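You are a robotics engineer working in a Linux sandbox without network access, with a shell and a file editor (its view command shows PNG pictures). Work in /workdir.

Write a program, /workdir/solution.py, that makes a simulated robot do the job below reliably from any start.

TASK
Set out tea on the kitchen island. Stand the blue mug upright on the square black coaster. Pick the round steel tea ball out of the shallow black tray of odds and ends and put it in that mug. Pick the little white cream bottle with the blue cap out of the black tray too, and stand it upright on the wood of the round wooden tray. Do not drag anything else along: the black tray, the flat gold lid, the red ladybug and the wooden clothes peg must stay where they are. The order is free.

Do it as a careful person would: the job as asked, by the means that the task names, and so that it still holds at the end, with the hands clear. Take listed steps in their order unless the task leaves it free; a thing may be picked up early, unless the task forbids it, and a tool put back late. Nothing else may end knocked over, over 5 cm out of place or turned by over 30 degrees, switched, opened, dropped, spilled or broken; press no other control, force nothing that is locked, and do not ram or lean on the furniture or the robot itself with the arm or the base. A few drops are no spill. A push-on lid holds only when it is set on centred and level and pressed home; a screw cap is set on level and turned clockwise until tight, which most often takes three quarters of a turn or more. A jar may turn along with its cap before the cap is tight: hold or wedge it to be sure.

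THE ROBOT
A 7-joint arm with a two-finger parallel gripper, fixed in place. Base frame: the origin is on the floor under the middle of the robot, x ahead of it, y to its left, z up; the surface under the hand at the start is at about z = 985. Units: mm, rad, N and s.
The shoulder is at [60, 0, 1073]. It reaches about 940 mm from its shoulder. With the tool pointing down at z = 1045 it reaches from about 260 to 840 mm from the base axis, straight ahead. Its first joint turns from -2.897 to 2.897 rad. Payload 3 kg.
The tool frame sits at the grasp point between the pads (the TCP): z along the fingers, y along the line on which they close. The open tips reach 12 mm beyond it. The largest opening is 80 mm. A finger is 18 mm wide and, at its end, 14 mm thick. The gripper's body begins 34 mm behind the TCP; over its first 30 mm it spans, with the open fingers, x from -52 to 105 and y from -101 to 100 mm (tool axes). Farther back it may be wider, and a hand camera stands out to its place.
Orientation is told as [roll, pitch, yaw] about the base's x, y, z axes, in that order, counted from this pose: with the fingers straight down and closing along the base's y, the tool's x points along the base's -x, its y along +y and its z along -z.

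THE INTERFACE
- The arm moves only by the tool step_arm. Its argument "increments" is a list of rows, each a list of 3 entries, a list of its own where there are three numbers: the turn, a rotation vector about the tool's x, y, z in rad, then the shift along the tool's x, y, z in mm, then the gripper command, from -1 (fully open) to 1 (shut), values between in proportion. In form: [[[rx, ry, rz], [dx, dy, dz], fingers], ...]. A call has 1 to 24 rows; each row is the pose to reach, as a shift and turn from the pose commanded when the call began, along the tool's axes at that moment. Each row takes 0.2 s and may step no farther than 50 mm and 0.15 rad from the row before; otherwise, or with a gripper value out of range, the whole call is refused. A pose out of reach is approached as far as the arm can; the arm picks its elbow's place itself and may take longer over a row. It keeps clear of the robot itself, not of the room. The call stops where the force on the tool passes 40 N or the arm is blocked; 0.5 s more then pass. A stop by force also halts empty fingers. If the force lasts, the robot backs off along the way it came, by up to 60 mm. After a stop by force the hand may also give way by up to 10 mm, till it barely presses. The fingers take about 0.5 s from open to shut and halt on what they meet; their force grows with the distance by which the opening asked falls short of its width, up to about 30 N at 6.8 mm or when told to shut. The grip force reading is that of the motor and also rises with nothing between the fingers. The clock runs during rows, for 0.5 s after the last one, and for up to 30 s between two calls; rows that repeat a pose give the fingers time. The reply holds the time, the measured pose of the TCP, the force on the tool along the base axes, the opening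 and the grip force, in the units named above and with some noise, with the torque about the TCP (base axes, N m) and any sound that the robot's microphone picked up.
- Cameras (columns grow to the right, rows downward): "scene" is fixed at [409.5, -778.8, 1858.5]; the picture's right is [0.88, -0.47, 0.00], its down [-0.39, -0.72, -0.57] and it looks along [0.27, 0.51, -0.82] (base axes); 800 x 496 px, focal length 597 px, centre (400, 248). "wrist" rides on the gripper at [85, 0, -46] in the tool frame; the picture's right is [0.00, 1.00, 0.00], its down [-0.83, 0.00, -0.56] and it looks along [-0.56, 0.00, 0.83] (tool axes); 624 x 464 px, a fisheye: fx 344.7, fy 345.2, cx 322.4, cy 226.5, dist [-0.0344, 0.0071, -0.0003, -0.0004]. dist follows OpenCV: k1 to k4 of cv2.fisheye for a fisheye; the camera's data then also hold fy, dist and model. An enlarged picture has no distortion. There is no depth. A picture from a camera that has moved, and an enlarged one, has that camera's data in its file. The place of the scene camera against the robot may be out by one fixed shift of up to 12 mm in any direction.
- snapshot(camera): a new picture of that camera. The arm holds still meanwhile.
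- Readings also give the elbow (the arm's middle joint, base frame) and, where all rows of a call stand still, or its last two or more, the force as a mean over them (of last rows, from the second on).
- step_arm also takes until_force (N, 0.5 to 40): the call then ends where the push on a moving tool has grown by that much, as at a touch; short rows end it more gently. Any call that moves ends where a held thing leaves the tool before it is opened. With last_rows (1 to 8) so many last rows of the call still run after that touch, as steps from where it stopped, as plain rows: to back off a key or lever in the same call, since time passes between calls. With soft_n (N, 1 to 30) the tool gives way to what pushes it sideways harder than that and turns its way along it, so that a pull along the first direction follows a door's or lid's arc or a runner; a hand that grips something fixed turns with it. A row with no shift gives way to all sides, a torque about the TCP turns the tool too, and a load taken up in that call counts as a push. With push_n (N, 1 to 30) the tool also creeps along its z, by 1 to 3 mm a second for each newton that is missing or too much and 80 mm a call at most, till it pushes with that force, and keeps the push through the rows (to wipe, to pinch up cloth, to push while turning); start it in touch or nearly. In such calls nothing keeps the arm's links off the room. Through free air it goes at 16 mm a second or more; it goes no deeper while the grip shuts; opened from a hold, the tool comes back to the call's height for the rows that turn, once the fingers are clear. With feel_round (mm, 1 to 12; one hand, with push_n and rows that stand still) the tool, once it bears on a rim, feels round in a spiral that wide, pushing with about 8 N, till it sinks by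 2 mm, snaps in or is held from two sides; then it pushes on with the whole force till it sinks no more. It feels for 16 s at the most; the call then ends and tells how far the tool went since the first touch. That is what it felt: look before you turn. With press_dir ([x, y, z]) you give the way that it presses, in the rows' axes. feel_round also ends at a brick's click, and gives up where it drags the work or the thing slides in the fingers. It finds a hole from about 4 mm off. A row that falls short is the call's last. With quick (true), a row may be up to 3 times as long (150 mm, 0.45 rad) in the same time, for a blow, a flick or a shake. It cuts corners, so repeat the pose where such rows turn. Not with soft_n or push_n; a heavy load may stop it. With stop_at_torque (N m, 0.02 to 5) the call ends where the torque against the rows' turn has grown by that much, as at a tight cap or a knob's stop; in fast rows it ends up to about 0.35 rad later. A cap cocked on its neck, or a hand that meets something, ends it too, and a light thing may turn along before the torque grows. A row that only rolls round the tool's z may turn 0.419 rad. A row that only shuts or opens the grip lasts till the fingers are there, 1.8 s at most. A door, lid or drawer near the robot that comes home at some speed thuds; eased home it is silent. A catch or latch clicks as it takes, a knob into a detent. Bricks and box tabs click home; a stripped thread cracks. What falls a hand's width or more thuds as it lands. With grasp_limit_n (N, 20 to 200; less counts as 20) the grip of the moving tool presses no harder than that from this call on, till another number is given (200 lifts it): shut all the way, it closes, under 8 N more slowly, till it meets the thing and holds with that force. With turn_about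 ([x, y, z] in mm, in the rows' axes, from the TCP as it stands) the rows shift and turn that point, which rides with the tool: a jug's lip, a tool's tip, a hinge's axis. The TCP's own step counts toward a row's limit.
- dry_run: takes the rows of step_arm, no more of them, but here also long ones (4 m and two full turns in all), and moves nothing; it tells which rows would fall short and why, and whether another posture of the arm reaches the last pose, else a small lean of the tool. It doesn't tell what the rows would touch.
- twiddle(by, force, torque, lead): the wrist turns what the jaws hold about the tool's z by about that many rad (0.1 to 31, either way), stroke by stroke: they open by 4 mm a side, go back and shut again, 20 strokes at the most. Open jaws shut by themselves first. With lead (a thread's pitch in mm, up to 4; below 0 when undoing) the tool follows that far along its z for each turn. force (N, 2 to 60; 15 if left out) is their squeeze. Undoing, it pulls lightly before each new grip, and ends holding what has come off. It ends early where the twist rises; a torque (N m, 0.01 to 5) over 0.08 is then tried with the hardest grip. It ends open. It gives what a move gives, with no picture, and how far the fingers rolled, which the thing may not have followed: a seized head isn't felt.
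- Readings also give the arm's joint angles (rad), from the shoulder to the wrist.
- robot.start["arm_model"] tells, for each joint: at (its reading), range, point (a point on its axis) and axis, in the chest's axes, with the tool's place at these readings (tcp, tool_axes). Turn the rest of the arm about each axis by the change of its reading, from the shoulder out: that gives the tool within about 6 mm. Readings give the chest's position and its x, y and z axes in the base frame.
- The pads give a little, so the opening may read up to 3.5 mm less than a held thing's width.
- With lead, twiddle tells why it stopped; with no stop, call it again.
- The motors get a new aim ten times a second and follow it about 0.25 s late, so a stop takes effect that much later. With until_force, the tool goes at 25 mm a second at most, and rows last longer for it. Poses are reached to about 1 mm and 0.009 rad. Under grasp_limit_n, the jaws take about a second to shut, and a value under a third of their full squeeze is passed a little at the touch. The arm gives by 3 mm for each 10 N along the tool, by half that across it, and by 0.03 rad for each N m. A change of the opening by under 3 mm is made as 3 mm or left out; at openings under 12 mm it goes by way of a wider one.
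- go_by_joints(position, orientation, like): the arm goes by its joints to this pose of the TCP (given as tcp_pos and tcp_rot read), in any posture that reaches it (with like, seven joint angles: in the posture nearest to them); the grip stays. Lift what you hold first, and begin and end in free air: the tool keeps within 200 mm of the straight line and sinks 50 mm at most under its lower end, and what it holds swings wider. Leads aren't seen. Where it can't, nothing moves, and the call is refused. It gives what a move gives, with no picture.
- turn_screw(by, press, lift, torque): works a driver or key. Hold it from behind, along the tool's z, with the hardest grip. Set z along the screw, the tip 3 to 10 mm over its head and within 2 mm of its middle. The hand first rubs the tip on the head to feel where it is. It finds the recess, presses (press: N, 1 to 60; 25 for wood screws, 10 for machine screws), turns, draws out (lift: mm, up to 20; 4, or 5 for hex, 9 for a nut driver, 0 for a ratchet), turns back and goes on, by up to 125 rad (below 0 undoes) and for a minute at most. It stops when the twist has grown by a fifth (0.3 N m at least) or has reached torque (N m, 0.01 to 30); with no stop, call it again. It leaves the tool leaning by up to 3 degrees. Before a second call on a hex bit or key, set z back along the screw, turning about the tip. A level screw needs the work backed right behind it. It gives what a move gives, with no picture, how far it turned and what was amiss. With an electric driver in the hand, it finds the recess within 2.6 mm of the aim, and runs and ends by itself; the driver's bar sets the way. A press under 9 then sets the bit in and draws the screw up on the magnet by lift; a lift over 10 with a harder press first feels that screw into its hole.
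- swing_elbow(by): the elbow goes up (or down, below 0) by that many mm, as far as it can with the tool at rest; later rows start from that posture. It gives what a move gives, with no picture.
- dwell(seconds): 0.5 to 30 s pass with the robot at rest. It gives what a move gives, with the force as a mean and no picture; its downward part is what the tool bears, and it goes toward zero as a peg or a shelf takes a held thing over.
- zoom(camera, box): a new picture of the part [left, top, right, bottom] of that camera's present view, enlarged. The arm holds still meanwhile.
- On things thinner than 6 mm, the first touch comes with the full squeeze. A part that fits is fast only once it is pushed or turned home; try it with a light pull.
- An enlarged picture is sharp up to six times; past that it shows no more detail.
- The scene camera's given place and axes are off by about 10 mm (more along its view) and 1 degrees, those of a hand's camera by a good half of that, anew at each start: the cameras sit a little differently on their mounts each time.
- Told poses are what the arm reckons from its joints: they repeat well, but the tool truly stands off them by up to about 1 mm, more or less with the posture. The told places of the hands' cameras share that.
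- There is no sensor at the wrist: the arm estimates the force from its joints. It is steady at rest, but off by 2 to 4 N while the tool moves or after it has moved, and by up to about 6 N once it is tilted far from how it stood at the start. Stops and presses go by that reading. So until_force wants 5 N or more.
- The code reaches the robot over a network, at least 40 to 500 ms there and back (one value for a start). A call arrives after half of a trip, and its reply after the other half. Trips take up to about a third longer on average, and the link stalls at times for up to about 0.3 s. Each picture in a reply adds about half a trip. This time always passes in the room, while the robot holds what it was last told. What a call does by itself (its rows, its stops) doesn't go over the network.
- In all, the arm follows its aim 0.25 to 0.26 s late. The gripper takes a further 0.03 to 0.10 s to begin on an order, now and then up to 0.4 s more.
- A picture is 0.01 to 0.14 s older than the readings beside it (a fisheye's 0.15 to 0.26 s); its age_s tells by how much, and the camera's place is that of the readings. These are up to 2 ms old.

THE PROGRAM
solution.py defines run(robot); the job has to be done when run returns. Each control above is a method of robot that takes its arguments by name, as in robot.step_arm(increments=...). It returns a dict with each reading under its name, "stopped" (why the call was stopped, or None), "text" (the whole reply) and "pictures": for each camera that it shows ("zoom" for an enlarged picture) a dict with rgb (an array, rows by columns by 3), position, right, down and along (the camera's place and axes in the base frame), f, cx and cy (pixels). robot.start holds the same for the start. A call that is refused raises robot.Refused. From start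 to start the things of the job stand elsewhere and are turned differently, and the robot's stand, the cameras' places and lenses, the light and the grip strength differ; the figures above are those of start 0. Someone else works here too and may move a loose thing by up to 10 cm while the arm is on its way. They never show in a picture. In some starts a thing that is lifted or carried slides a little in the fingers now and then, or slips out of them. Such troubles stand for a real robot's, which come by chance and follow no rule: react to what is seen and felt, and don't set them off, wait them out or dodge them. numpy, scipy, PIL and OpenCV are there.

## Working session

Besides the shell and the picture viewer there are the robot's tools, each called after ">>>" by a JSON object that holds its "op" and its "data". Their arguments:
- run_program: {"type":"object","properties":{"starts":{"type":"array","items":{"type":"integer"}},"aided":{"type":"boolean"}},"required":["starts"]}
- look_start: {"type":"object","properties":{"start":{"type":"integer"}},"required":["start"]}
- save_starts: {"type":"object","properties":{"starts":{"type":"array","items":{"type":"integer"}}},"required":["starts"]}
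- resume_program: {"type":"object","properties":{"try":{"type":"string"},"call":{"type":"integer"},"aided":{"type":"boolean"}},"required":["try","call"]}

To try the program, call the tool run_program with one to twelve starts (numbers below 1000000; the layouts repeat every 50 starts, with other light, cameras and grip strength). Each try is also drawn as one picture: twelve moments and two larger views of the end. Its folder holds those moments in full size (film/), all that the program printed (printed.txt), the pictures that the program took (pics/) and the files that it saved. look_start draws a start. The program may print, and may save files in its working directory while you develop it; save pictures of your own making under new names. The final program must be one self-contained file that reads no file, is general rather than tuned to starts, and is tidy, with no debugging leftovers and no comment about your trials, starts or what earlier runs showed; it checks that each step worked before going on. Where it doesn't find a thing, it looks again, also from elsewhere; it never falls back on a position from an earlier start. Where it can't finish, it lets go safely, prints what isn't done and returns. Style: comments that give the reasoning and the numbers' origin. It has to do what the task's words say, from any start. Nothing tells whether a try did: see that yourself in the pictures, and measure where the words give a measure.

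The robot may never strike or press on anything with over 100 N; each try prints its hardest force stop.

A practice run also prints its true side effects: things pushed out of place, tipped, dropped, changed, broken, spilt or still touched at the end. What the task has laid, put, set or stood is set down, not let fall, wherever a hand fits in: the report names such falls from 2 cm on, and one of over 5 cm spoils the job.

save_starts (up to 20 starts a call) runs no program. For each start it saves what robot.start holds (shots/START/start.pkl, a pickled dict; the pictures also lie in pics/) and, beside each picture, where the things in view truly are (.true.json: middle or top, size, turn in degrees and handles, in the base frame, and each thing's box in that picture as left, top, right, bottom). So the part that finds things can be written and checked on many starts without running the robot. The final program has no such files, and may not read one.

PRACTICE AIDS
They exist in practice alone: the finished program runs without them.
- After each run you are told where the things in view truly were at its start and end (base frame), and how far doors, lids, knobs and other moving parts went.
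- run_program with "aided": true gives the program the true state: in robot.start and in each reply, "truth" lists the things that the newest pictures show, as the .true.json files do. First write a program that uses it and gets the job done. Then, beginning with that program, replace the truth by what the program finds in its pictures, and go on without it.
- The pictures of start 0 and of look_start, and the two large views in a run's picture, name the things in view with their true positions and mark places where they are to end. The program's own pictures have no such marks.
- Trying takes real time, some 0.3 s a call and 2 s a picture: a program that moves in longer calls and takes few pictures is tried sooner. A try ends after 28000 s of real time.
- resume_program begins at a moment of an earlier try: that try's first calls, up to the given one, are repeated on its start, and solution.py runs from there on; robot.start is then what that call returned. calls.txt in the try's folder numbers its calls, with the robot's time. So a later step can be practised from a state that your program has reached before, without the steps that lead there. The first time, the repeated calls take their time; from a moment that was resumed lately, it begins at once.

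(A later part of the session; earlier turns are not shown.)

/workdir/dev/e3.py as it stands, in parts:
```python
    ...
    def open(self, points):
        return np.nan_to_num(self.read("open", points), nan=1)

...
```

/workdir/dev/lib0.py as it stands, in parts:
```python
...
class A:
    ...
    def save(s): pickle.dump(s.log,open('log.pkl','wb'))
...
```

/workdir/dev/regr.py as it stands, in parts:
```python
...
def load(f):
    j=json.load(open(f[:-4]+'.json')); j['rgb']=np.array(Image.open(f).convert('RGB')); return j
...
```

```bash
cd /workdir && grep -v "^    find\|^    handle" runs/045_start43/out.txt | cut -c1-150 | sed -n '22,260p'
```

```text
#14 look_at<locate<bottle_is_set [  72.  614. 1259.] [  0.  30. 160.] t 116.2
#15 look_at<locate<locate_mug [ 561.  629. 1198.] [  0.  30. 210.] t 121.7
#16 look_at<locate<ball_is_in [ 357.  270. 1134.] [  0.  30. 210.] t 126.0
#17 confirm<put_ball_in<achieve [ 407.  298. 1070.] [ 0.  0. 50.] t 135.1
    arm [407.8, 298.3, 1014.6] w 40.3 F [-0.2, -1.0, -1.4] 
REL #18 ball lifted lean -0 w 40.3 [-0.  0. -1.] tilt 0
   ~ ball [234. 381. 113.] z 1102.0 tilt 40
#19 put_ball_in<achieve<run [ 638.  676. 1124.] [  0. -40.  50.] t 147.7
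    arm [638.7, 674.9, 1079.3] w 37.7 F [1.1, -0.2, -1.4] stopped in row 18: the force on the tool changed by as much 
    arm [638.5, 674.8, 1079.8] w 37.7 F [0.5, 0.5, -1.5] stopped in row 4: the force on the tool changed by as much a
    arm [638.4, 674.8, 1081.5] w 41.9 F [0.2, -0.3, -3.4] 
    arm [638.5, 674.7, 1082.0] w 25.7 F [0.9, -0.3, -2.9] 
   ~ ball [   8.  -10. -113.] z 989.0 tilt 63
#20 look_at<locate<locate_mug [ 561.  634. 1199.] [  0.  30. 210.] t 171.1
#21 look_at<locate<set_mug [ 254.  530. 1147.] [ -0.  30. 240.] t 174.9
#22 look_at<locate<locate_mug [ 570.  618. 1200.] [  0.  30. 220.] t 179.1
#23 confirm<set_mug<achieve [ 602.  671. 1120.] [ -0. -40.  80.] t 190.3
    arm [604.4, 683.6, 1065.3] w 6.5 F [-0.8, 0.3, -0.7] 
#24 set_mug<achieve<run [ 604.  684. 1065.] [ -0. -40.  80.] t 196.9
REL #25 mug lifted lean 40 w 6.5 [ 4.  2. 10.] tilt 6
   ~ mug [0. 3. 3.] z 988.0 tilt 6
   ~ ball [ 3.  5. 11.] z 1000.0 tilt 67
#26 set_mug<achieve<run [ 605.  683. 1086.] [  1. -40.  79.] t 199.4
DRIFT 10.5
REL #27 mug hover lean 40 w 6.5 [ 4.  2. 10.] tilt 6
    arm [604.3, 683.4, 1075.8] w 6.5 F [-2.0, 0.2, -3.3] stopped in row 6: the force on the tool changed by as much a
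    arm [604.1, 683.0, 1075.2] w 6.5 F [-0.3, -0.3, -4.7] stopped in row 4: the force on the tool changed by as much a
    arm [604.9, 683.0, 1074.8] w 26.5 F [0.8, 0.6, -2.6] 
Trouble: the mug has slid in the fingers
   ~ mug [-2.  5. -3.] z 985.0 tilt 0
   ~ ball [  0.   3. -11.] z 989.0 tilt 63
#28 look_at<locate<set_mug [ 382.  564. 1147.] [ -0.  30. -30.] t 218.8
#29 look_at<locate<locate_mug [ 561.  626. 1199.] [ -0.  30. 210.] t 232.3
#30 confirm<set_mug<achieve [ 598.  686. 1121.] [ -0. -40.  70.] t 243.1
    arm [603.8, 698.3, 1065.0] w 6.5 F [0.2, -0.3, 0.0] 
#31 set_mug<achieve<run [ 604.  698. 1065.] [ -0. -40.  71.] t 249.8
REL #32 mug lifted lean 40 w 6.2 [3. 2. 1.] tilt 2
   ~ mug [-2. -0. 16.] z 1001.0 tilt 2
   ~ ball [-3.  0. 17.] z 1006.0 tilt 63
#33 set_mug<achieve<run [ 604.  698. 1085.] [  1. -40.  69.] t 251.8
DRIFT 1.4
   ~ mug [-47. -27.   0.] z 1001.0 tilt 2
   ~ ball [-45. -26.   0.] z 1006.0 tilt 63
#34 skim_to_wood<set_mug<achieve [ 557.  667. 1084.] [  0. -40.  78.] t 254.4
DRIFT 1.0
   ~ mug [-46. -27.   0.] z 1001.0 tilt 2
   ~ ball [-45. -26.   1.] z 1007.0 tilt 63
#35 skim_to_wood<set_mug<achieve [ 510.  634. 1084.] [  1. -40.  85.] t 256.2
DRIFT 1.0
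   ~ mug [-48. -19. -17.] z 984.0 tilt 11
   ~ ball [-50. -12.  -4.] z 1003.0 tilt 70
#36 skim_to_wood<set_mug<achieve [ 463.  602. 1086.] [  0. -40.  94.] t 258.7
DRIFT 15.3
REL #37 mug hover lean 40 w 5.7 [ 1. -0. 12.] tilt 11
    arm [463.2, 601.8, 1077.1] w 5.7 F [0.3, -0.1, -1.4] stopped in row 7: the force on the tool changed by as much a
    arm [463.1, 601.8, 1077.1] w 5.7 F [-0.6, -0.3, -0.8] stopped in row 4: the force on the tool changed by as much a
    arm [462.9, 601.8, 1075.6] w 25.5 F [-0.2, -0.9, -1.3] 
Trouble: the mug has slid in the fingers
   ~ mug [ 1.  5. -5.] z 979.0 tilt 7
   ~ ball [  0.   2. -11.] z 992.0 tilt 65
#38 look_at<locate<set_mug [ 390.  578. 1148.] [ -0.  30. -20.] t 277.8
#39 look_at<locate<locate_mug [ 441.  566. 1215.] [  0.  20. 210.] t 289.6
UNTWIST [0.023, -0.358, 0.658, 1.36, 0.25, 2.054, -2.723] -> [0.967, -0.251, 0.021, 1.37, 0.01, 2.016, -2.498] [276.7, 336.2, 1435.1] None
#40 confirm<set_mug<achieve [ 540.  604. 1111.] [  0. -20.  90.] t 301.6
    arm [540.7, 612.4, 1054.3] w 6.8 F [0.8, 1.0, -0.2] 
#41 set_mug<achieve<run [ 541.  612. 1054.] [  1. -20.  90.] t 308.2
REL #42 mug lifted lean 20 w 6.0 [ 1. -6. -4.] tilt 6
   ~ mug [ 3. -0. 16.] z 996.0 tilt 6
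   ~ ball [ 5.  0. 16.] z 1008.0 tilt 68
#43 set_mug<achieve<run [ 541.  613. 1074.] [ -1. -20.  90.] t 310.0
DRIFT 7.0
REL #44 mug hover lean 20 w 6.0 [ 1. -6. -5.] tilt 6
    arm [540.6, 612.9, 1060.2] w 6.0 F [-0.5, 1.0, -2.9] stopped in row 6: the force on the tool changed by as much a
    arm [540.9, 613.0, 1059.9] w 6.0 F [0.7, -0.3, -2.9] stopped in row 4: the force on the tool changed by as much a
    arm [540.9, 613.0, 1059.9] w 26.0 F [0.8, -0.1, -1.8] 
Trouble: the mug has slid in the fingers
   ~ mug [  3.   1. -16.] z 980.0 tilt 5
   ~ ball [  1.   1. -17.] z 991.0 tilt 64
#45 look_at<locate<set_mug [ 390.  578. 1147.] [ -0.  30. -20.] t 327.9
#46 look_at<locate<locate_mug [ 462.  572. 1204.] [ -0.  30. 220.] t 340.3
#47 confirm<set_mug<achieve [ 547.  605. 1112.] [  0. -20.  90.] t 349.2
    arm [548.8, 611.4, 1055.5] w 7.0 F [0.5, 2.4, -1.0] 
#48 set_mug<achieve<run [ 549.  611. 1056.] [  0. -20.  90.] t 355.9
REL #49 mug lifted lean 20 w 6.2 [ 2. -4.  5.] tilt 6
   ~ mug [2. 1. 4.] z 986.0 tilt 6
   ~ ball [-14.   1.   6.] z 997.0 tilt 69
#50 set_mug<achieve<run [ 548.  612. 1071.] [ -0. -20.  90.] t 357.7
DRIFT 13.4
REL #51 mug hover lean 20 w 6.2 [ 1. -5.  4.] tilt 6
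    arm [549.2, 612.2, 1067.8] w 6.0 F [0.0, 0.2, -0.9] stopped in row 6: the force on the tool changed by as much a
    arm [549.0, 611.6, 1067.7] w 6.2 F [0.4, -0.2, -0.4] stopped in row 5: the force on the tool changed by as much a
    arm [548.0, 612.2, 1064.7] w 26.0 F [0.2, -0.8, -1.1] 
Trouble: the mug has slid in the fingers
   ~ mug [ 3.  3. -5.] z 981.0 tilt 4
   ~ ball [ 2.  2. -5.] z 992.0 tilt 62
#52 look_at<locate<set_mug [ 390.  578. 1147.] [ -1.  30. -20.] t 377.2
#53 look_at<locate<locate_mug [ 463.  579. 1205.] [  0.  30. 210.] t 389.2
#54 confirm<set_mug<achieve [ 556.  608. 1113.] [ -0. -20.  90.] t 397.6
    arm [555.5, 615.5, 1055.7] w 7.0 F [-2.4, 0.1, 1.1] 
#55 set_mug<achieve<run [ 556.  616. 1056.] [  1. -20.  90.] t 404.3
REL #56 mug lifted lean 20 w 6.2 [ 1. -5. -2.] tilt 3
   ~ mug [ 3. -0. 16.] z 998.0 tilt 3
   ~ ball [ 5.  0. 13.] z 1005.0 tilt 66
#57 set_mug<achieve<run [ 556.  616. 1073.] [ -0. -20.  90.] t 406.1
DRIFT 6.7
REL #58 mug hover lean 20 w 6.2 [ 1. -5. -2.] tilt 3
    arm [556.9, 615.2, 1060.6] w 6.2 F [0.1, 0.5, -5.1] stopped in row 7: the force on the tool changed by as much a
    arm [556.3, 615.3, 1060.4] w 6.2 F [-0.6, 0.1, -3.7] stopped in row 4: the force on the tool changed by as much a
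    arm [556.2, 615.4, 1060.4] w 26.3 F [-0.3, 0.9, -2.2] 
Trouble: the mug has slid in the fingers
   ~ mug [  3.   1. -16.] z 982.0 tilt 4
   ~ ball [  1.   0. -14.] z 991.0 tilt 62
#59 look_at<locate<set_mug [ 391.  578. 1147.] [ -0.  30. -20.] t 424.1
#60 look_at<locate<locate_mug [ 471.  584. 1204.] [ -0.  30. 210.] t 436.1
#61 confirm<set_mug<achieve [ 562.  610. 1112.] [  0. -20.  90.] t 444.6
    arm [563.8, 615.4, 1055.0] w 6.8 F [-0.2, 0.6, 1.4] 
#62 set_mug<achieve<run [ 564.  615. 1055.] [  1. -20.  90.] t 451.3
REL #63 mug lifted lean 20 w 6.0 [-0. -4. -1.] tilt 3
   ~ mug [ 1. -0. 17.] z 1000.0 tilt 2
   ~ ball [ 3. -1. 15.] z 1006.0 tilt 65
#64 set_mug<achieve<run [ 564.  616. 1073.] [ -1. -20.  91.] t 453.1
DRIFT 6.0
REL #65 mug hover lean 20 w 6.0 [-0. -4. -1.] tilt 2
    arm [563.6, 615.4, 1059.6] w 6.0 F [1.2, 0.3, -1.8] stopped in row 8: the force on the tool changed by as much a
    arm [564.1, 615.5, 1059.0] w 6.0 F [0.3, 1.3, -4.0] stopped in row 5: the force on the tool changed by as much a
    arm [563.6, 616.2, 1059.0] w 26.0 F [-1.2, 2.2, -1.8] 
Trouble: the mug has slid in the fingers
   ~ mug [  3.   1. -18.] z 982.0 tilt 3
   ~ ball [  1.   1. -15.] z 991.0 tilt 62
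#66 look_at<locate<set_mug [ 391.  578. 1147.] [  0.  30. -20.] t 471.4
#67 look_at<locate<locate_mug [ 479.  584. 1204.] [ -0.  30. 210.] t 483.4
#68 confirm<set_mug<achieve [ 570.  609. 1112.] [ -0. -20.  90.] t 491.9
    arm [569.9, 615.9, 1055.7] w 6.5 F [-2.5, 2.3, 0.4] 
#69 set_mug<achieve<run [ 570.  616. 1056.] [  1. -20.  90.] t 498.6
REL #70 mug lifted lean 19 w 6.0 [ 1. -3. -1.] tilt 2
   ~ mug [ 3. -0. 16.] z 999.0 tilt 2
   ~ ball [ 5. -1. 14.] z 1005.0 tilt 65
#71 set_mug<achieve<run [ 571.  616. 1073.] [ -1. -19.  90.] t 500.3
DRIFT 5.5
REL #72 mug hover lean 19 w 6.0 [ 1. -3. -1.] tilt 2
    arm [571.5, 615.4, 1059.7] w 6.0 F [0.2, -0.7, -2.5] stopped in row 8: the force on the tool changed by as much a
    arm [570.7, 615.8, 1059.9] w 6.0 F [0.6, 0.7, -2.5] stopped in row 4: the force on the tool changed by as much a
    arm [570.7, 615.8, 1060.0] w 26.0 F [-0.1, 0.9, -1.3] 
Trouble: the mug has slid in the fingers
   ~ mug [  3.   1. -17.] z 982.0 tilt 3
   ~ ball [  0.   1. -14.] z 991.0 tilt 62
#73 look_at<locate<set_mug [ 391.  578. 1146.] [  0.  30. -20.] t 518.5
#74 look_at<locate<locate_mug [ 486.  584. 1205.] [  0.  30. 210.] t 530.7
#75 confirm<set_mug<achieve [ 576.  609. 1114.] [ -0. -20.  90.] t 539.1
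    arm [575.9, 616.4, 1054.7] w 6.5 F [0.4, 2.4, 0.3] 
#76 set_mug<achieve<run [ 576.  616. 1055.] [  1. -20.  90.] t 546.0
REL #77 mug lifted lean 20 w 6.0 [-0. -3. -2.] tilt 3
   ~ mug [ 4. -0. 17.] z 1000.0 tilt 3
   ~ ball [ 1.  0. 15.] z 1006.0 tilt 65
#78 set_mug<achieve<run [ 577.  617. 1073.] [ -1. -20.  90.] t 547.8
DRIFT 6.4
REL #79 mug hover lean 20 w 6.0 [-0. -3. -2.] tilt 3
    arm [577.5, 616.3, 1056.1] w 6.0 F [-0.3, 0.0, -2.8] stopped in row 9: the force on the tool changed by as much a
    arm [577.0, 616.4, 1055.7] w 6.0 F [0.0, 0.5, -3.4] stopped in row 5: the force on the tool changed by as much a
    arm [577.0, 616.4, 1055.7] w 26.0 F [0.0, 0.2, -0.9] 
Trouble: the mug has slid in the fingers
   ~ mug [  0.   0. -15.] z 985.0 tilt 0
   ~ ball [  0.   0. -17.] z 989.0 tilt 63
#80 look_at<locate<set_mug [ 390.  578. 1147.] [  0.  30. -20.] t 566.4
#81 look_at<locate<locate_mug [ 492.  585. 1204.] [  1.  30. 210.] t 578.4
#82 confirm<set_mug<achieve [ 579.  611. 1114.] [  0. -20.  90.] t 587.3
    arm [578.7, 616.4, 1054.0] w 6.0 F [1.0, 1.7, 0.5] 
#83 set_mug<achieve<run [ 579.  616. 1054.] [  0. -20.  90.] t 594.0
REL #84 mug lifted lean 20 w 5.2 [ 5. -3. 17.] tilt 2
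#85 set_mug<achieve<run [ 579.  616. 1073.] [ -0. -20.  90.] t 595.8
DRIFT 19.1
   ~ mug [-42. -22.  -5.] z 980.0 tilt 8
   ~ ball [-41. -24.   3.] z 993.0 tilt 70
#86 skim_to_wood<set_mug<achieve [ 537.  587. 1076.] [ -0. -21.  88.] t 598.4
DRIFT 9.2
   ~ mug [-43. -25.   1.] z 981.0 tilt 8
   ~ ball [-43. -25.   1.] z 994.0 tilt 69
#87 skim_to_wood<set_mug<achieve [ 494.  560. 1077.] [ -0. -20.  85.] t 600.1
DRIFT 9.4
   ~ mug [-44. -26.  -1.] z 980.0 tilt 8
   ~ ball [-45. -25.   1.] z 995.0 tilt 69
#88 skim_to_wood<set_mug<achieve [ 449.  532. 1077.] [  0. -21.  83.] t 601.9
DRIFT 11.5
   ~ mug [-41. -26.   0.] z 980.0 tilt 9
   ~ ball [-42. -25.   0.] z 995.0 tilt 69
#89 skim_to_wood<set_mug<achieve [ 407.  504. 1077.] [ -0. -20.  80.] t 603.7
DRIFT 11.5
Trouble: the arm fell short of its aim
    arm [333.1, 602.0, 1104.0] w 5.5 F [3.1, -4.0, 5.0] 
    arm [403.6, 504.5, 1075.2] w 5.2 F [-0.8, -1.0, -4.0] stopped in row 11: the force on the tool changed by as much 
    arm [404.1, 504.3, 1075.0] w 5.2 F [1.4, 2.0, -4.3] stopped in row 4: the force on the tool changed by as much a
    arm [404.1, 504.3, 1075.1] w 26.3 F [1.3, 1.8, -1.7] 
   ~ mug [  2. -14.   1.] z 981.0 tilt 5
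   ~ coaster [-60.  55.   0.] z 1016.0 tilt 0
   ~ ball [  8. -17.  -3.] z 992.0 tilt 63
   ~ vase [-12.  43.   0.] z 1016.0 tilt 0
   ~ candle [-18.  12.   0.] z 1016.0 tilt 0
#90 look_at<locate<set_mug [ 390.  580. 1147.] [  0.  30. -20.] t 627.6
#91 look_at<locate<set_mug [ 302.  546. 1215.] [  0. -20.  90.] t 636.3
#92 look_at<locate<set_mug [ 240.  558. 1210.] [ -0. -30.  90.] t 640.0
#93 look_at<locate<locate_mug [ 370.  554. 1225.] [ 0. 10. 90.] t 643.8
#94 confirm<set_mug<achieve [ 415.  512. 1124.] [ -0. -52. 130.] t 649.7
    arm [406.2, 523.8, 1071.8] w 6.2 F [-0.8, 0.0, 0.0] 
#95 set_mug<achieve<run [ 406.  524. 1072.] [  1. -52. 129.] t 656.4
REL #96 mug lifted lean 52 w 6.0 [-4. -2. -3.] tilt 6
   ~ mug [ 1.  1. 18.] z 998.0 tilt 6
   ~ ball [ 2.  2. 18.] z 1010.0 tilt 65
#97 set_mug<achieve<run [ 406.  524. 1092.] [ -0. -52. 131.] t 658.1
DRIFT 3.3
REL #98 mug hover lean 52 w 6.0 [-4. -3. -3.] tilt 6
    arm [260.1, 638.7, 1111.5] w 6.0 F [0.7, -0.2, -2.8] stopped in row 9: the force on the tool changed by as much a
    arm [260.9, 638.1, 1111.3] w 6.0 F [1.1, 0.0, -4.5] stopped in row 4: the force on the tool changed by as much a
    arm [260.9, 638.1, 1111.3] w 26.0 F [1.0, 0.8, -2.4] 
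UNTWIST [0.572, -0.284, 0.45, 1.36, 0.14, 2.039, 0.375] -> [1.141, -0.248, 0.042, 1.365, 0.014, 2.026, 0.496] [204.6, 372.3, 1435.0] None
   ~ mug [-127.  168.   26.] z 1024.0 tilt 0
   ~ ball [-133.  176.   18.] z 1028.0 tilt 63
#99 look_at<locate<mug_is_set [ 183.  622. 1318.] [ -0. -20.  40.] t 683.9
#100 look_at<mug_is_set<achieve [ 195.  542. 1280.] [  0. -10.  70.] t 687.3
#101 look_at<locate<locate_mug [ 210.  571. 1302.] [  0. -30.  70.] t 690.2
Trouble: no way to bring the mug to its place
#102 look_at<locate<bottle_is_set [  73.  614. 1258.] [  0.  30. 160.] t 698.0
#103 look_at<locate<locate_mug [ 177.  590. 1301.] [  0.  30. 230.] t 702.3
#104 look_at<locate<mug_is_set [ 178.  589. 1300.] [  0.  30. 230.] t 704.8
#105 look_at<mug_is_set<achieve [ 158.  570. 1298.] [ -1.  30. 230.] t 707.1
#106 look_at<locate<locate_mug [ 177.  588. 1300.] [  0.  30. 230.] t 709.7
Trouble: no way to bring the mug to its place
#107 look_at<locate<bottle_is_set [  89.  533. 1269.] [  0.  20. 240.] t 712.7
#108 look_at<locate<locate_mug [ 193.  578. 1300.] [  0.  30. 240.] t 715.4
#109 look_at<locate<mug_is_set [ 193.  578. 1300.] [  0.  30. 240.] t 717.8
#110 look_at<mug_is_set<achieve [ 176.  558. 1297.] [ -1.  30. 240.] t 720.2
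Tea is set out.
cpu 78 mount [ 5.840e-01  4.701e+00 -7.521e+00 -2.000e-03 -1.000e-03  0.000e+00]
```

View /workdir/runs/045_start43/film.png

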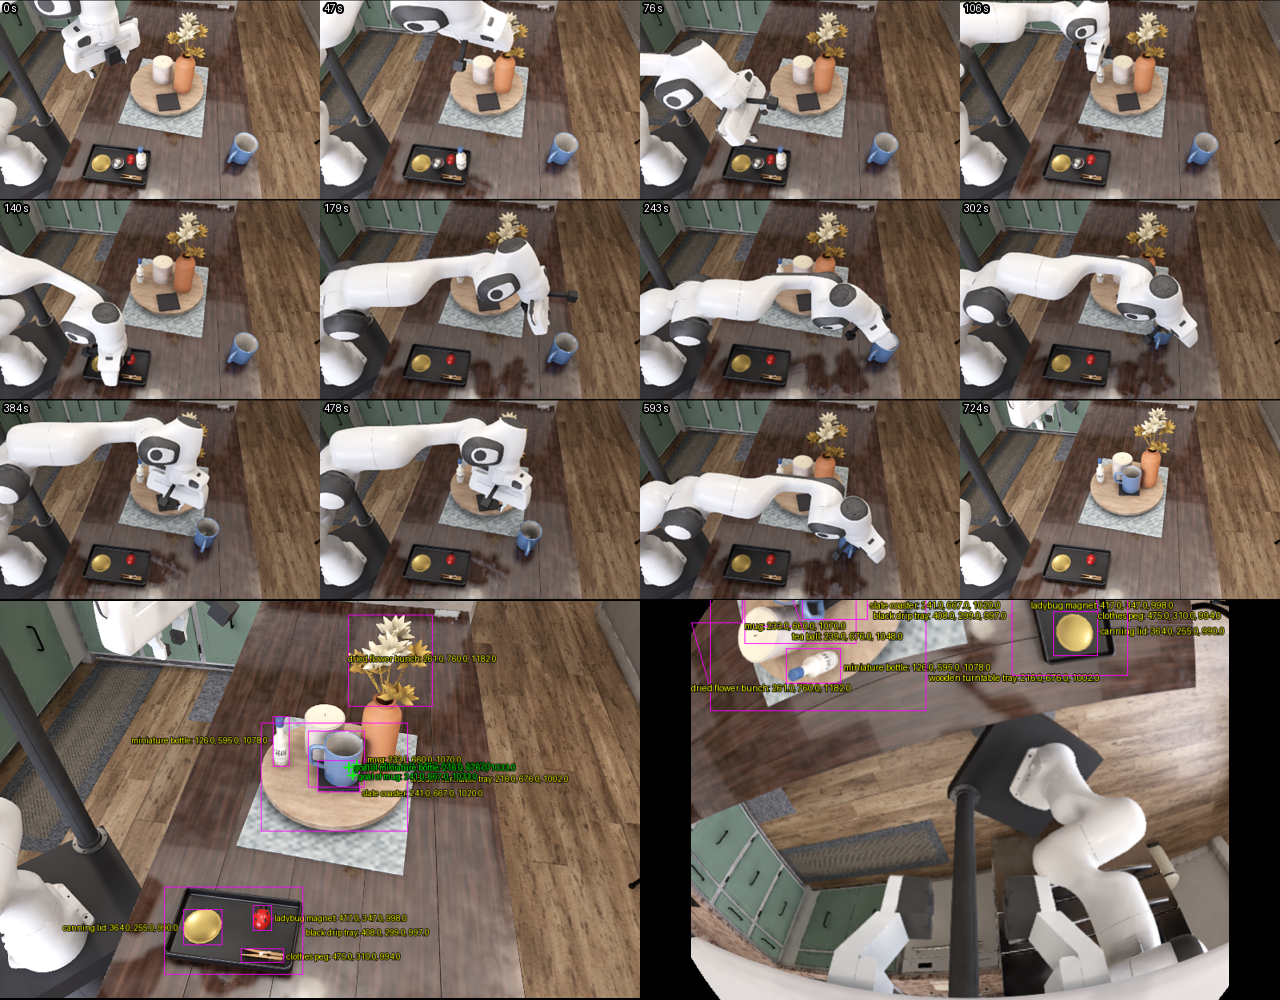

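```bash
cd /workdir && sed -n 1,235p src/b_see.py
```

```text
# ---------------------------------------------------------------------------------------------- seeing

def colour_cast(rgb):
    """The camera's tint in log colour: the commonest near-grey among the brighter, unclipped pixels."""
    pixels = cv2.GaussianBlur(rgb, (0, 0), 1.5)[::2, ::2].reshape(-1, 3).astype(float)
    pixels = pixels[pixels.max(1) < 248]
    tints = np.log(pixels[pixels.mean(1) >= np.median(pixels.mean(1))] + 8)
    tints -= tints[:, 1:2]
    cast = np.zeros(3)
    for width in (0.1, 0.07, 0.05, 0.05):
        weights = np.exp(-0.5 * ((tints - cast) ** 2).sum(1) / width ** 2) + 1e-12
        cast = weights @ tints / weights.sum()
    return cast


class View:
    """A picture that can be read at points of the room.

    `mount` corrects the told place of the camera: a shift and a turn in the camera's own axes. All views of
    one camera share that array, so a calibration holds for earlier views too.
    """

    def __init__(self, picture, cast, mount):
        self.mount = mount
        self.told_eye = np.array(picture["position"], float)
        self.told_axes = np.array([picture[key] for key in ("right", "down", "along")], float)
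        self.focal = np.array([picture["f"], picture.get("fy", picture["f"])])
        self.centre = np.array([picture["cx"], picture["cy"]])
        self.fisheye = picture.get("dist")

        # Differences of log colours don't change with the brightness; the 8 quiets the grain in the dark.
        rgb = cv2.GaussianBlur(picture["rgb"].astype(np.float32), (0, 0), 0.7)
        logs = np.log(rgb + 8) - cast.astype(np.float32)
        r, g, b = np.moveaxis(logs, 2, 0)
        light = (r + g + b) / 3
        gold = np.clip(np.minimum(g - b, g - b - 2 * (r - g - 0.2)), 0, 1)
        self.channels = {
            "light": light,
            "dark": -light,
            "blue": np.clip(np.minimum(b - r, 3 * np.minimum(g - r + 0.02, b - g)), -0.05, 0.6),
            "red": np.clip(r - np.maximum(g, b) - 0.3, 0, 1),
            "gold": gold,
            "gold or glare": gold + 0.4 * light,
            "orange": np.clip(np.minimum(r - g, g - b), 0, 1),
            "tan": np.clip(r - b, 0, 0.3) + 0.5 * np.minimum(light - np.percentile(light, 85) + 0.25, 0),
            "white": light - 2 * np.abs(r - b - 0.08),
            "grey": np.clip((0.5 - np.ptp(logs, axis=2)) / 0.2, 0, 1),
            "in sight": np.ones_like(light),
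        }
        # The direction of edges, as cosine and sine of twice its angle, so that it is the same whichever side
        # is the brighter. The square root evens out the grain, which stays under a slope of 0.15 a pixel.
        even = np.sqrt(cv2.GaussianBlur(rgb, (0, 0), 0.7))
        dx, dy = cv2.Sobel(even, -1, 1, 0) / 8, cv2.Sobel(even, -1, 0, 1) / 8
        xx, yy, xy = [cv2.GaussianBlur(part.mean(2), (0, 0), 1.2) for part in (dx * dx, dy * dy, dx * dy)]
        self.channels["slope"] = np.sqrt(xx + yy)
        self.channels["edge cos"] = (xx - yy) / (xx + yy + 0.15 ** 2)
        self.channels["edge sin"] = 2 * xy / (xx + yy + 0.15 ** 2)

    @property
    def eye(self):
        return self.told_eye + self.mount[:3] @ self.told_axes

    @property
    def axes(self):
        return Rotation.from_rotvec(self.mount[3:]).as_matrix() @ self.told_axes

    def project(self, points):
        seen = (points - self.eye) @ self.axes.T
        if self.fisheye is None:
            scale = 1 / np.maximum(seen[..., 2], 1e-3)
        else:
            off_axis = np.hypot(seen[..., 0], seen[..., 1]) + 1e-9
            angle = np.minimum(np.arctan2(off_axis, seen[..., 2]), 1.5)
            scale = angle * np.polyval([*self.fisheye[::-1], 1], angle * angle) / off_axis
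        return seen[..., :2] * scale[..., None] * self.focal + self.centre

    def read(self, channel, points):
        """The channel's value where the points show; NaN outside the picture."""
        pixels = self.project(points)
        return map_coordinates(self.channels[channel], [pixels[..., 1], pixels[..., 0]], order=1, cval=np.nan)

    def shows(self, points):
        return np.isfinite(self.read("light", np.atleast_2d(points)))

    def hide(self, cylinders):
        """Mark what lies behind these upright cylinders (x, y, radius, bottom, top) as out of sight."""
        for x, y, radius, *ends in cylinders:
            rings = np.vstack([[x, y, z] + (radius + 3) * heading(circle(24)) for z in ends])
            cv2.fillConvexPoly(self.channels["in sight"], cv2.convexHull(self.project(rings).astype(np.int32)), 0)

    def in_sight(self, points):
        return np.nan_to_num(self.read("in sight", points), nan=1)

    def pixel_size(self, points):
        return np.linalg.norm(points - self.eye, axis=-1, keepdims=True) / self.focal[0]

    def step_down(self, channel, points, outward, gap):
        """By how much the channel falls across an outline, from `gap` inside it to `gap` outside."""
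        return np.nan_to_num(self.read(channel, points - gap * outward) - self.read(channel, points + gap * outward))

    def edge_across(self, points, outward):
        """1 where an edge runs along the outline, -1 where one crosses it, 0 where there is none."""
        x, y = np.moveaxis(unit(self.project(points + outward) - self.project(points)), -1, 0)
        cos, sin = self.read("edge cos", points), self.read("edge sin", points)
        return np.nan_to_num(cos * (x * x - y * y) + sin * 2 * x * y)


# An outline is a function of places and the eye. It gives points on the thing's silhouette and, for each, the
# direction out of the thing, square to the line of sight.

def prism(corners, normals, low, high):
    """An upright prism shows its lower edge on the side of the eye and its upper edge on the far side."""
    def outline(places, eye):
        x, y = heading(places[..., 3:]), heading(places[..., 3:] + np.pi / 2)
        points = places[..., None, :3] + corners[:, :1] * x + corners[:, 1:2] * y
        out = normals[:, :1] * x + normals[:, 1:2] * y
        points = points + np.where(dot(eye - points, out) > 0, low, high) * UP
        return points, unit(np.cross(np.cross(UP, out), eye - points))
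    return outline


def disc(radius, low, high, count, facing=1):
    return prism(radius * heading(circle(count)), facing * heading(circle(count)), low, high)


def slab(size, low, high, count):
    along, half = np.linspace(-0.4, 0.4, count), np.full(count, 0.5)     # short of the rounded corners
    corners = np.vstack([np.c_[along, half], np.c_[along, -half], np.c_[half, along], np.c_[-half, along]])
    return prism(corners * size, np.repeat([[0, 1], [0, -1], [1, 0], [-1, 0]], count, 0), low, high)


def flanks(radius, low, high, count):
    """The two lines along which the sight grazes an upright cylinder."""
    def outline(places, eye):
        to_eye = (eye - places[..., None, :3]) * [1, 1, 0]
        cos = radius / np.maximum(np.linalg.norm(to_eye, axis=-1, keepdims=True), radius)
        sin = np.repeat([1, -1], count)[:, None] * np.sqrt(1 - cos * cos)
        out = cos * unit(to_eye) + sin * unit(np.cross(UP, to_eye))
        heights = np.where(cos < 1, np.tile(np.linspace(low, high, count), 2)[:, None], high)
        return places[..., None, :3] + radius * out + heights * UP, out
    return outline


def sphere(radius, height, count):
    def outline(places, eye):
        centre = places[..., None, :3] + height * UP
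        to_eye = unit(eye - centre)
        side = unit(np.cross([1, 0, 0], to_eye))
        out = np.cos(circle(count))[:, None] * side + np.sin(circle(count))[:, None] * np.cross(to_eye, side)
        return centre + radius * out, out
    return outline


def joined(*parts):
    def outline(places, eye):
        points, outward = zip(*[part(places, eye) for part in parts])
        return np.concatenate(points, -2), np.concatenate(outward, -2)
    return outline


# How a thing looks: its outline; the channel that marks it and the step in it that counts as a full edge; how
# far to either side of the outline that is read; the height to aim at; the share of a perfect match that counts
# as found, about midway between the thing and clutter; the turn after which it looks the same (0 if round);
# and what must show beside the outline (channel, value, how far inside it; outside if below 0).
Look = namedtuple("Look", "outline channel contrast gap height enough period fills", defaults=(0, ()))
Sight = namedtuple("Sight", "score place")
LOOKS = {
    # The inner edge of the blue rim against the white inside is the one line that shows from every side.
    "mug": Look(disc(36.7, 93, 93, 32, facing=-1), "blue", 0.15, 1.7, 92, 0.6),
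    "bottle": Look(joined(disc(8.5, 107.7, 126.2, 16), flanks(8.5, 111, 122, 3)), "blue", 0.2, 2, 115, 0.65),
    # Polished steel has no colour of its own, so the ball is told by the direction of its edge, and from a lamp's
    # glint by the detail that it mirrors. Its measures lie between those of the flange level and on edge.
    "ball": Look(sphere(19.5, 19, 32), None, None, 1.5, 19, 0.42, fills=[("grey", 1, 10), ("slope", 0.3, 10)]),
    "flange": Look(disc(21.7, 21.7, 21.7, 24), "light", 0.45, 1.5, 20, 0.65, fills=[("grey", 1, 8)]),
    "lid": Look(disc(34.8, 3.8, 5, 32), "gold or glare", 0.25, 4, 4, 0.65, fills=[("gold", 0.15, 12), ("grey", 1, -8)]),
    "ladybug": Look(sphere(15, 4, 24), "red", 0.25, 4, 4, 0.6),
    "peg": Look(slab(PEG_SIZE, 3, 9, 8), "gold", 0.2, 3.5, 9, 0.55, period=np.pi),
    "tray": Look(slab(TRAY_SIZE, 22, 25, 10), "dark", 0.3, 4, 25, 0.35, period=np.pi),
    "coaster": Look(slab(COASTER_SIDE, 3.5, 7.7, 8), "dark", 0.5, 4, 8, 0.7, period=np.pi / 2),
    "wood": Look(disc(WOOD_RADIUS, 17, 31, 48), "tan", 0.12, 8, 31, 0.4),
    "vase": Look(joined(flanks(40, 25, 145, 9), disc(37, 3, 160, 8)), "orange", 0.12, 8, 90, 0.65,
                 fills=[("orange", 0.2, 25)]),
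    "candle": Look(joined(flanks(45, 20, 85, 5), disc(44, 3, 94, 16)), "white", 0.15, 6, 50, 0.7),
}


def match(view, look, places):
    """How well the picture fits the thing at each of the places: 1 if its whole outline shows.

    What is known to be hidden doesn't count against it, as long as some two fifths of the outline are left.
    """
    points, outward = look.outline(places, view.eye)
    if look.channel is None:
        fits = view.edge_across(points, outward)
    else:
        gap = np.maximum(look.gap, 1.1 * view.pixel_size(places[..., None, :3]))
        fits = np.clip(view.step_down(look.channel, points, outward, gap) / look.contrast, -0.5, 1)
    in_sight = view.in_sight(points)
    fit = (fits * in_sight).mean(-1) / np.maximum(in_sight.mean(-1), 0.42)
    for channel, value, depth in look.fills:
        inside = view.read(channel, points[..., ::3, :] - depth * outward[..., ::3, :])
        fit = fit * np.nan_to_num(np.minimum(inside / value, 1), nan=1).mean(-1)
    return fit


def edges(view, look, place, reach):
    """The outline, how far outside of it the picture's edge lies at each point, and how clear that edge is."""
    points, outward = look.outline(place, view.eye)
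    pixel = view.pixel_size(points).mean()
    span = max(reach * look.gap, 2.5 * pixel)
    offsets, gap = np.linspace(-span, span, 25), max(pixel, span / 5)
    steps = view.step_down(look.channel, points[:, None] + offsets[:, None] * outward[:, None], outward[:, None], gap)
    top = steps.max(1)
    near_top = np.abs(offsets - offsets[steps.argmax(1), None]) <= 2 * gap
    peak = np.maximum(steps - 0.7 * top[:, None], 0) * near_top + 1e-12
    clarity = np.clip(top / look.contrast - 0.2, 0, 1) * view.in_sight(points)
    return points, outward, peak @ offsets / peak.sum(1), clarity


def robust_fit(equations, stiffness, rest=0.0):
    """Least squares over (rows, values, weights) that lets go of outliers; `stiffness` draws it toward `rest`."""
    rows, values, clarity = [np.concatenate(part) for part in zip(*equations)]
    weights = clarity
    for _ in range(8):
        solution = np.linalg.solve(rows.T @ (rows * weights[:, None]) + np.diag(stiffness),
                                   rows.T @ (weights * values) + stiffness * rest)
        misfit = np.abs(values - rows @ solution)
        weights = clarity / (1 + (misfit / max(2.5 * np.median(misfit), 0.2)) ** 2) ** 2
    return solution


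def plateau(values, fits):
    """The middle of the values that fit about as well as the best."""
    return np.average(values, 0, np.exp(20 * (fits - fits.max())))
```

```bash
cd /workdir && cat dev/driftdata.py; python3 - <<'EOF'
import pickle, numpy as np
from PIL import Image, ImageDraw
log=pickle.load(open('runs/045_start43/log.pkl','rb'))
idx=[24,26,31,33,35,36,55,57,83,85,95,97]
W=Image.new('RGB',(4*416,3*310))
for k,i in enumerate(idx):
    im=Image.fromarray(log[i][1]['rgb']).resize((416,310)); ImageDraw.Draw(im).text((5,5),str(i),fill=(255,0,0)); W.paste(im,((k%4)*416,(k//4)*310))
W.save('dev/held43.png')
EOF
```

```text
import sys, glob, pickle, numpy as np
sys.path.insert(0,'/workdir')
import solution as S
out=[]
for f in sorted(glob.glob('runs/03[1-5]_*/log.pkl')):
    try: log=pickle.load(open(f,'rb'))
    except Exception as e: print(f,e); continue
    g=None; l=None
    for i,(tag,pic,T,mount,cast,at) in enumerate(log):
        if 'mug' not in T: continue
        def rel(): 
            A=np.array([pic[k] for k in ('right','down','along')]); return (T['mug'][:3]-pic['position'])
        if tag.startswith('confirm<set_mug'): g=l=None; continue
        if tag.startswith('set_mug'):
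            if g is None: g=i
            elif l is None: l=i; out.append((f,'lift',g,i))
        elif tag.startswith('skim') and l is not None: out.append((f,'skim',l,i))
    keep=[o for o in out if o[0]==f]
    for o in keep:
        a,b=log[o[2]],log[o[3]]
        va,vb=[S.View(x[1],b[4],np.zeros(6)) for x in (a,b)]
        dz=(b[2]['mug'][2]-b[1]['position'][2])-(a[2]['mug'][2]-a[1]['position'][2])
        d=S.drift(va,vb)
        if o[1]=='lift' and (d>3 or dz<-4.5) or o[1]=='skim' and (d>2.5 or dz<-3): print(f[5:-8],o[1:], 'dz %.0f tilt %.0f drift %.1f'%(dz,b[2]['mug'][4],d))
print(len([o for o in out if o[1]=='lift']),len([o for o in out if o[1]=='skim']))
pickle.dump(out,open('dev/pairs.pkl','wb'))
```

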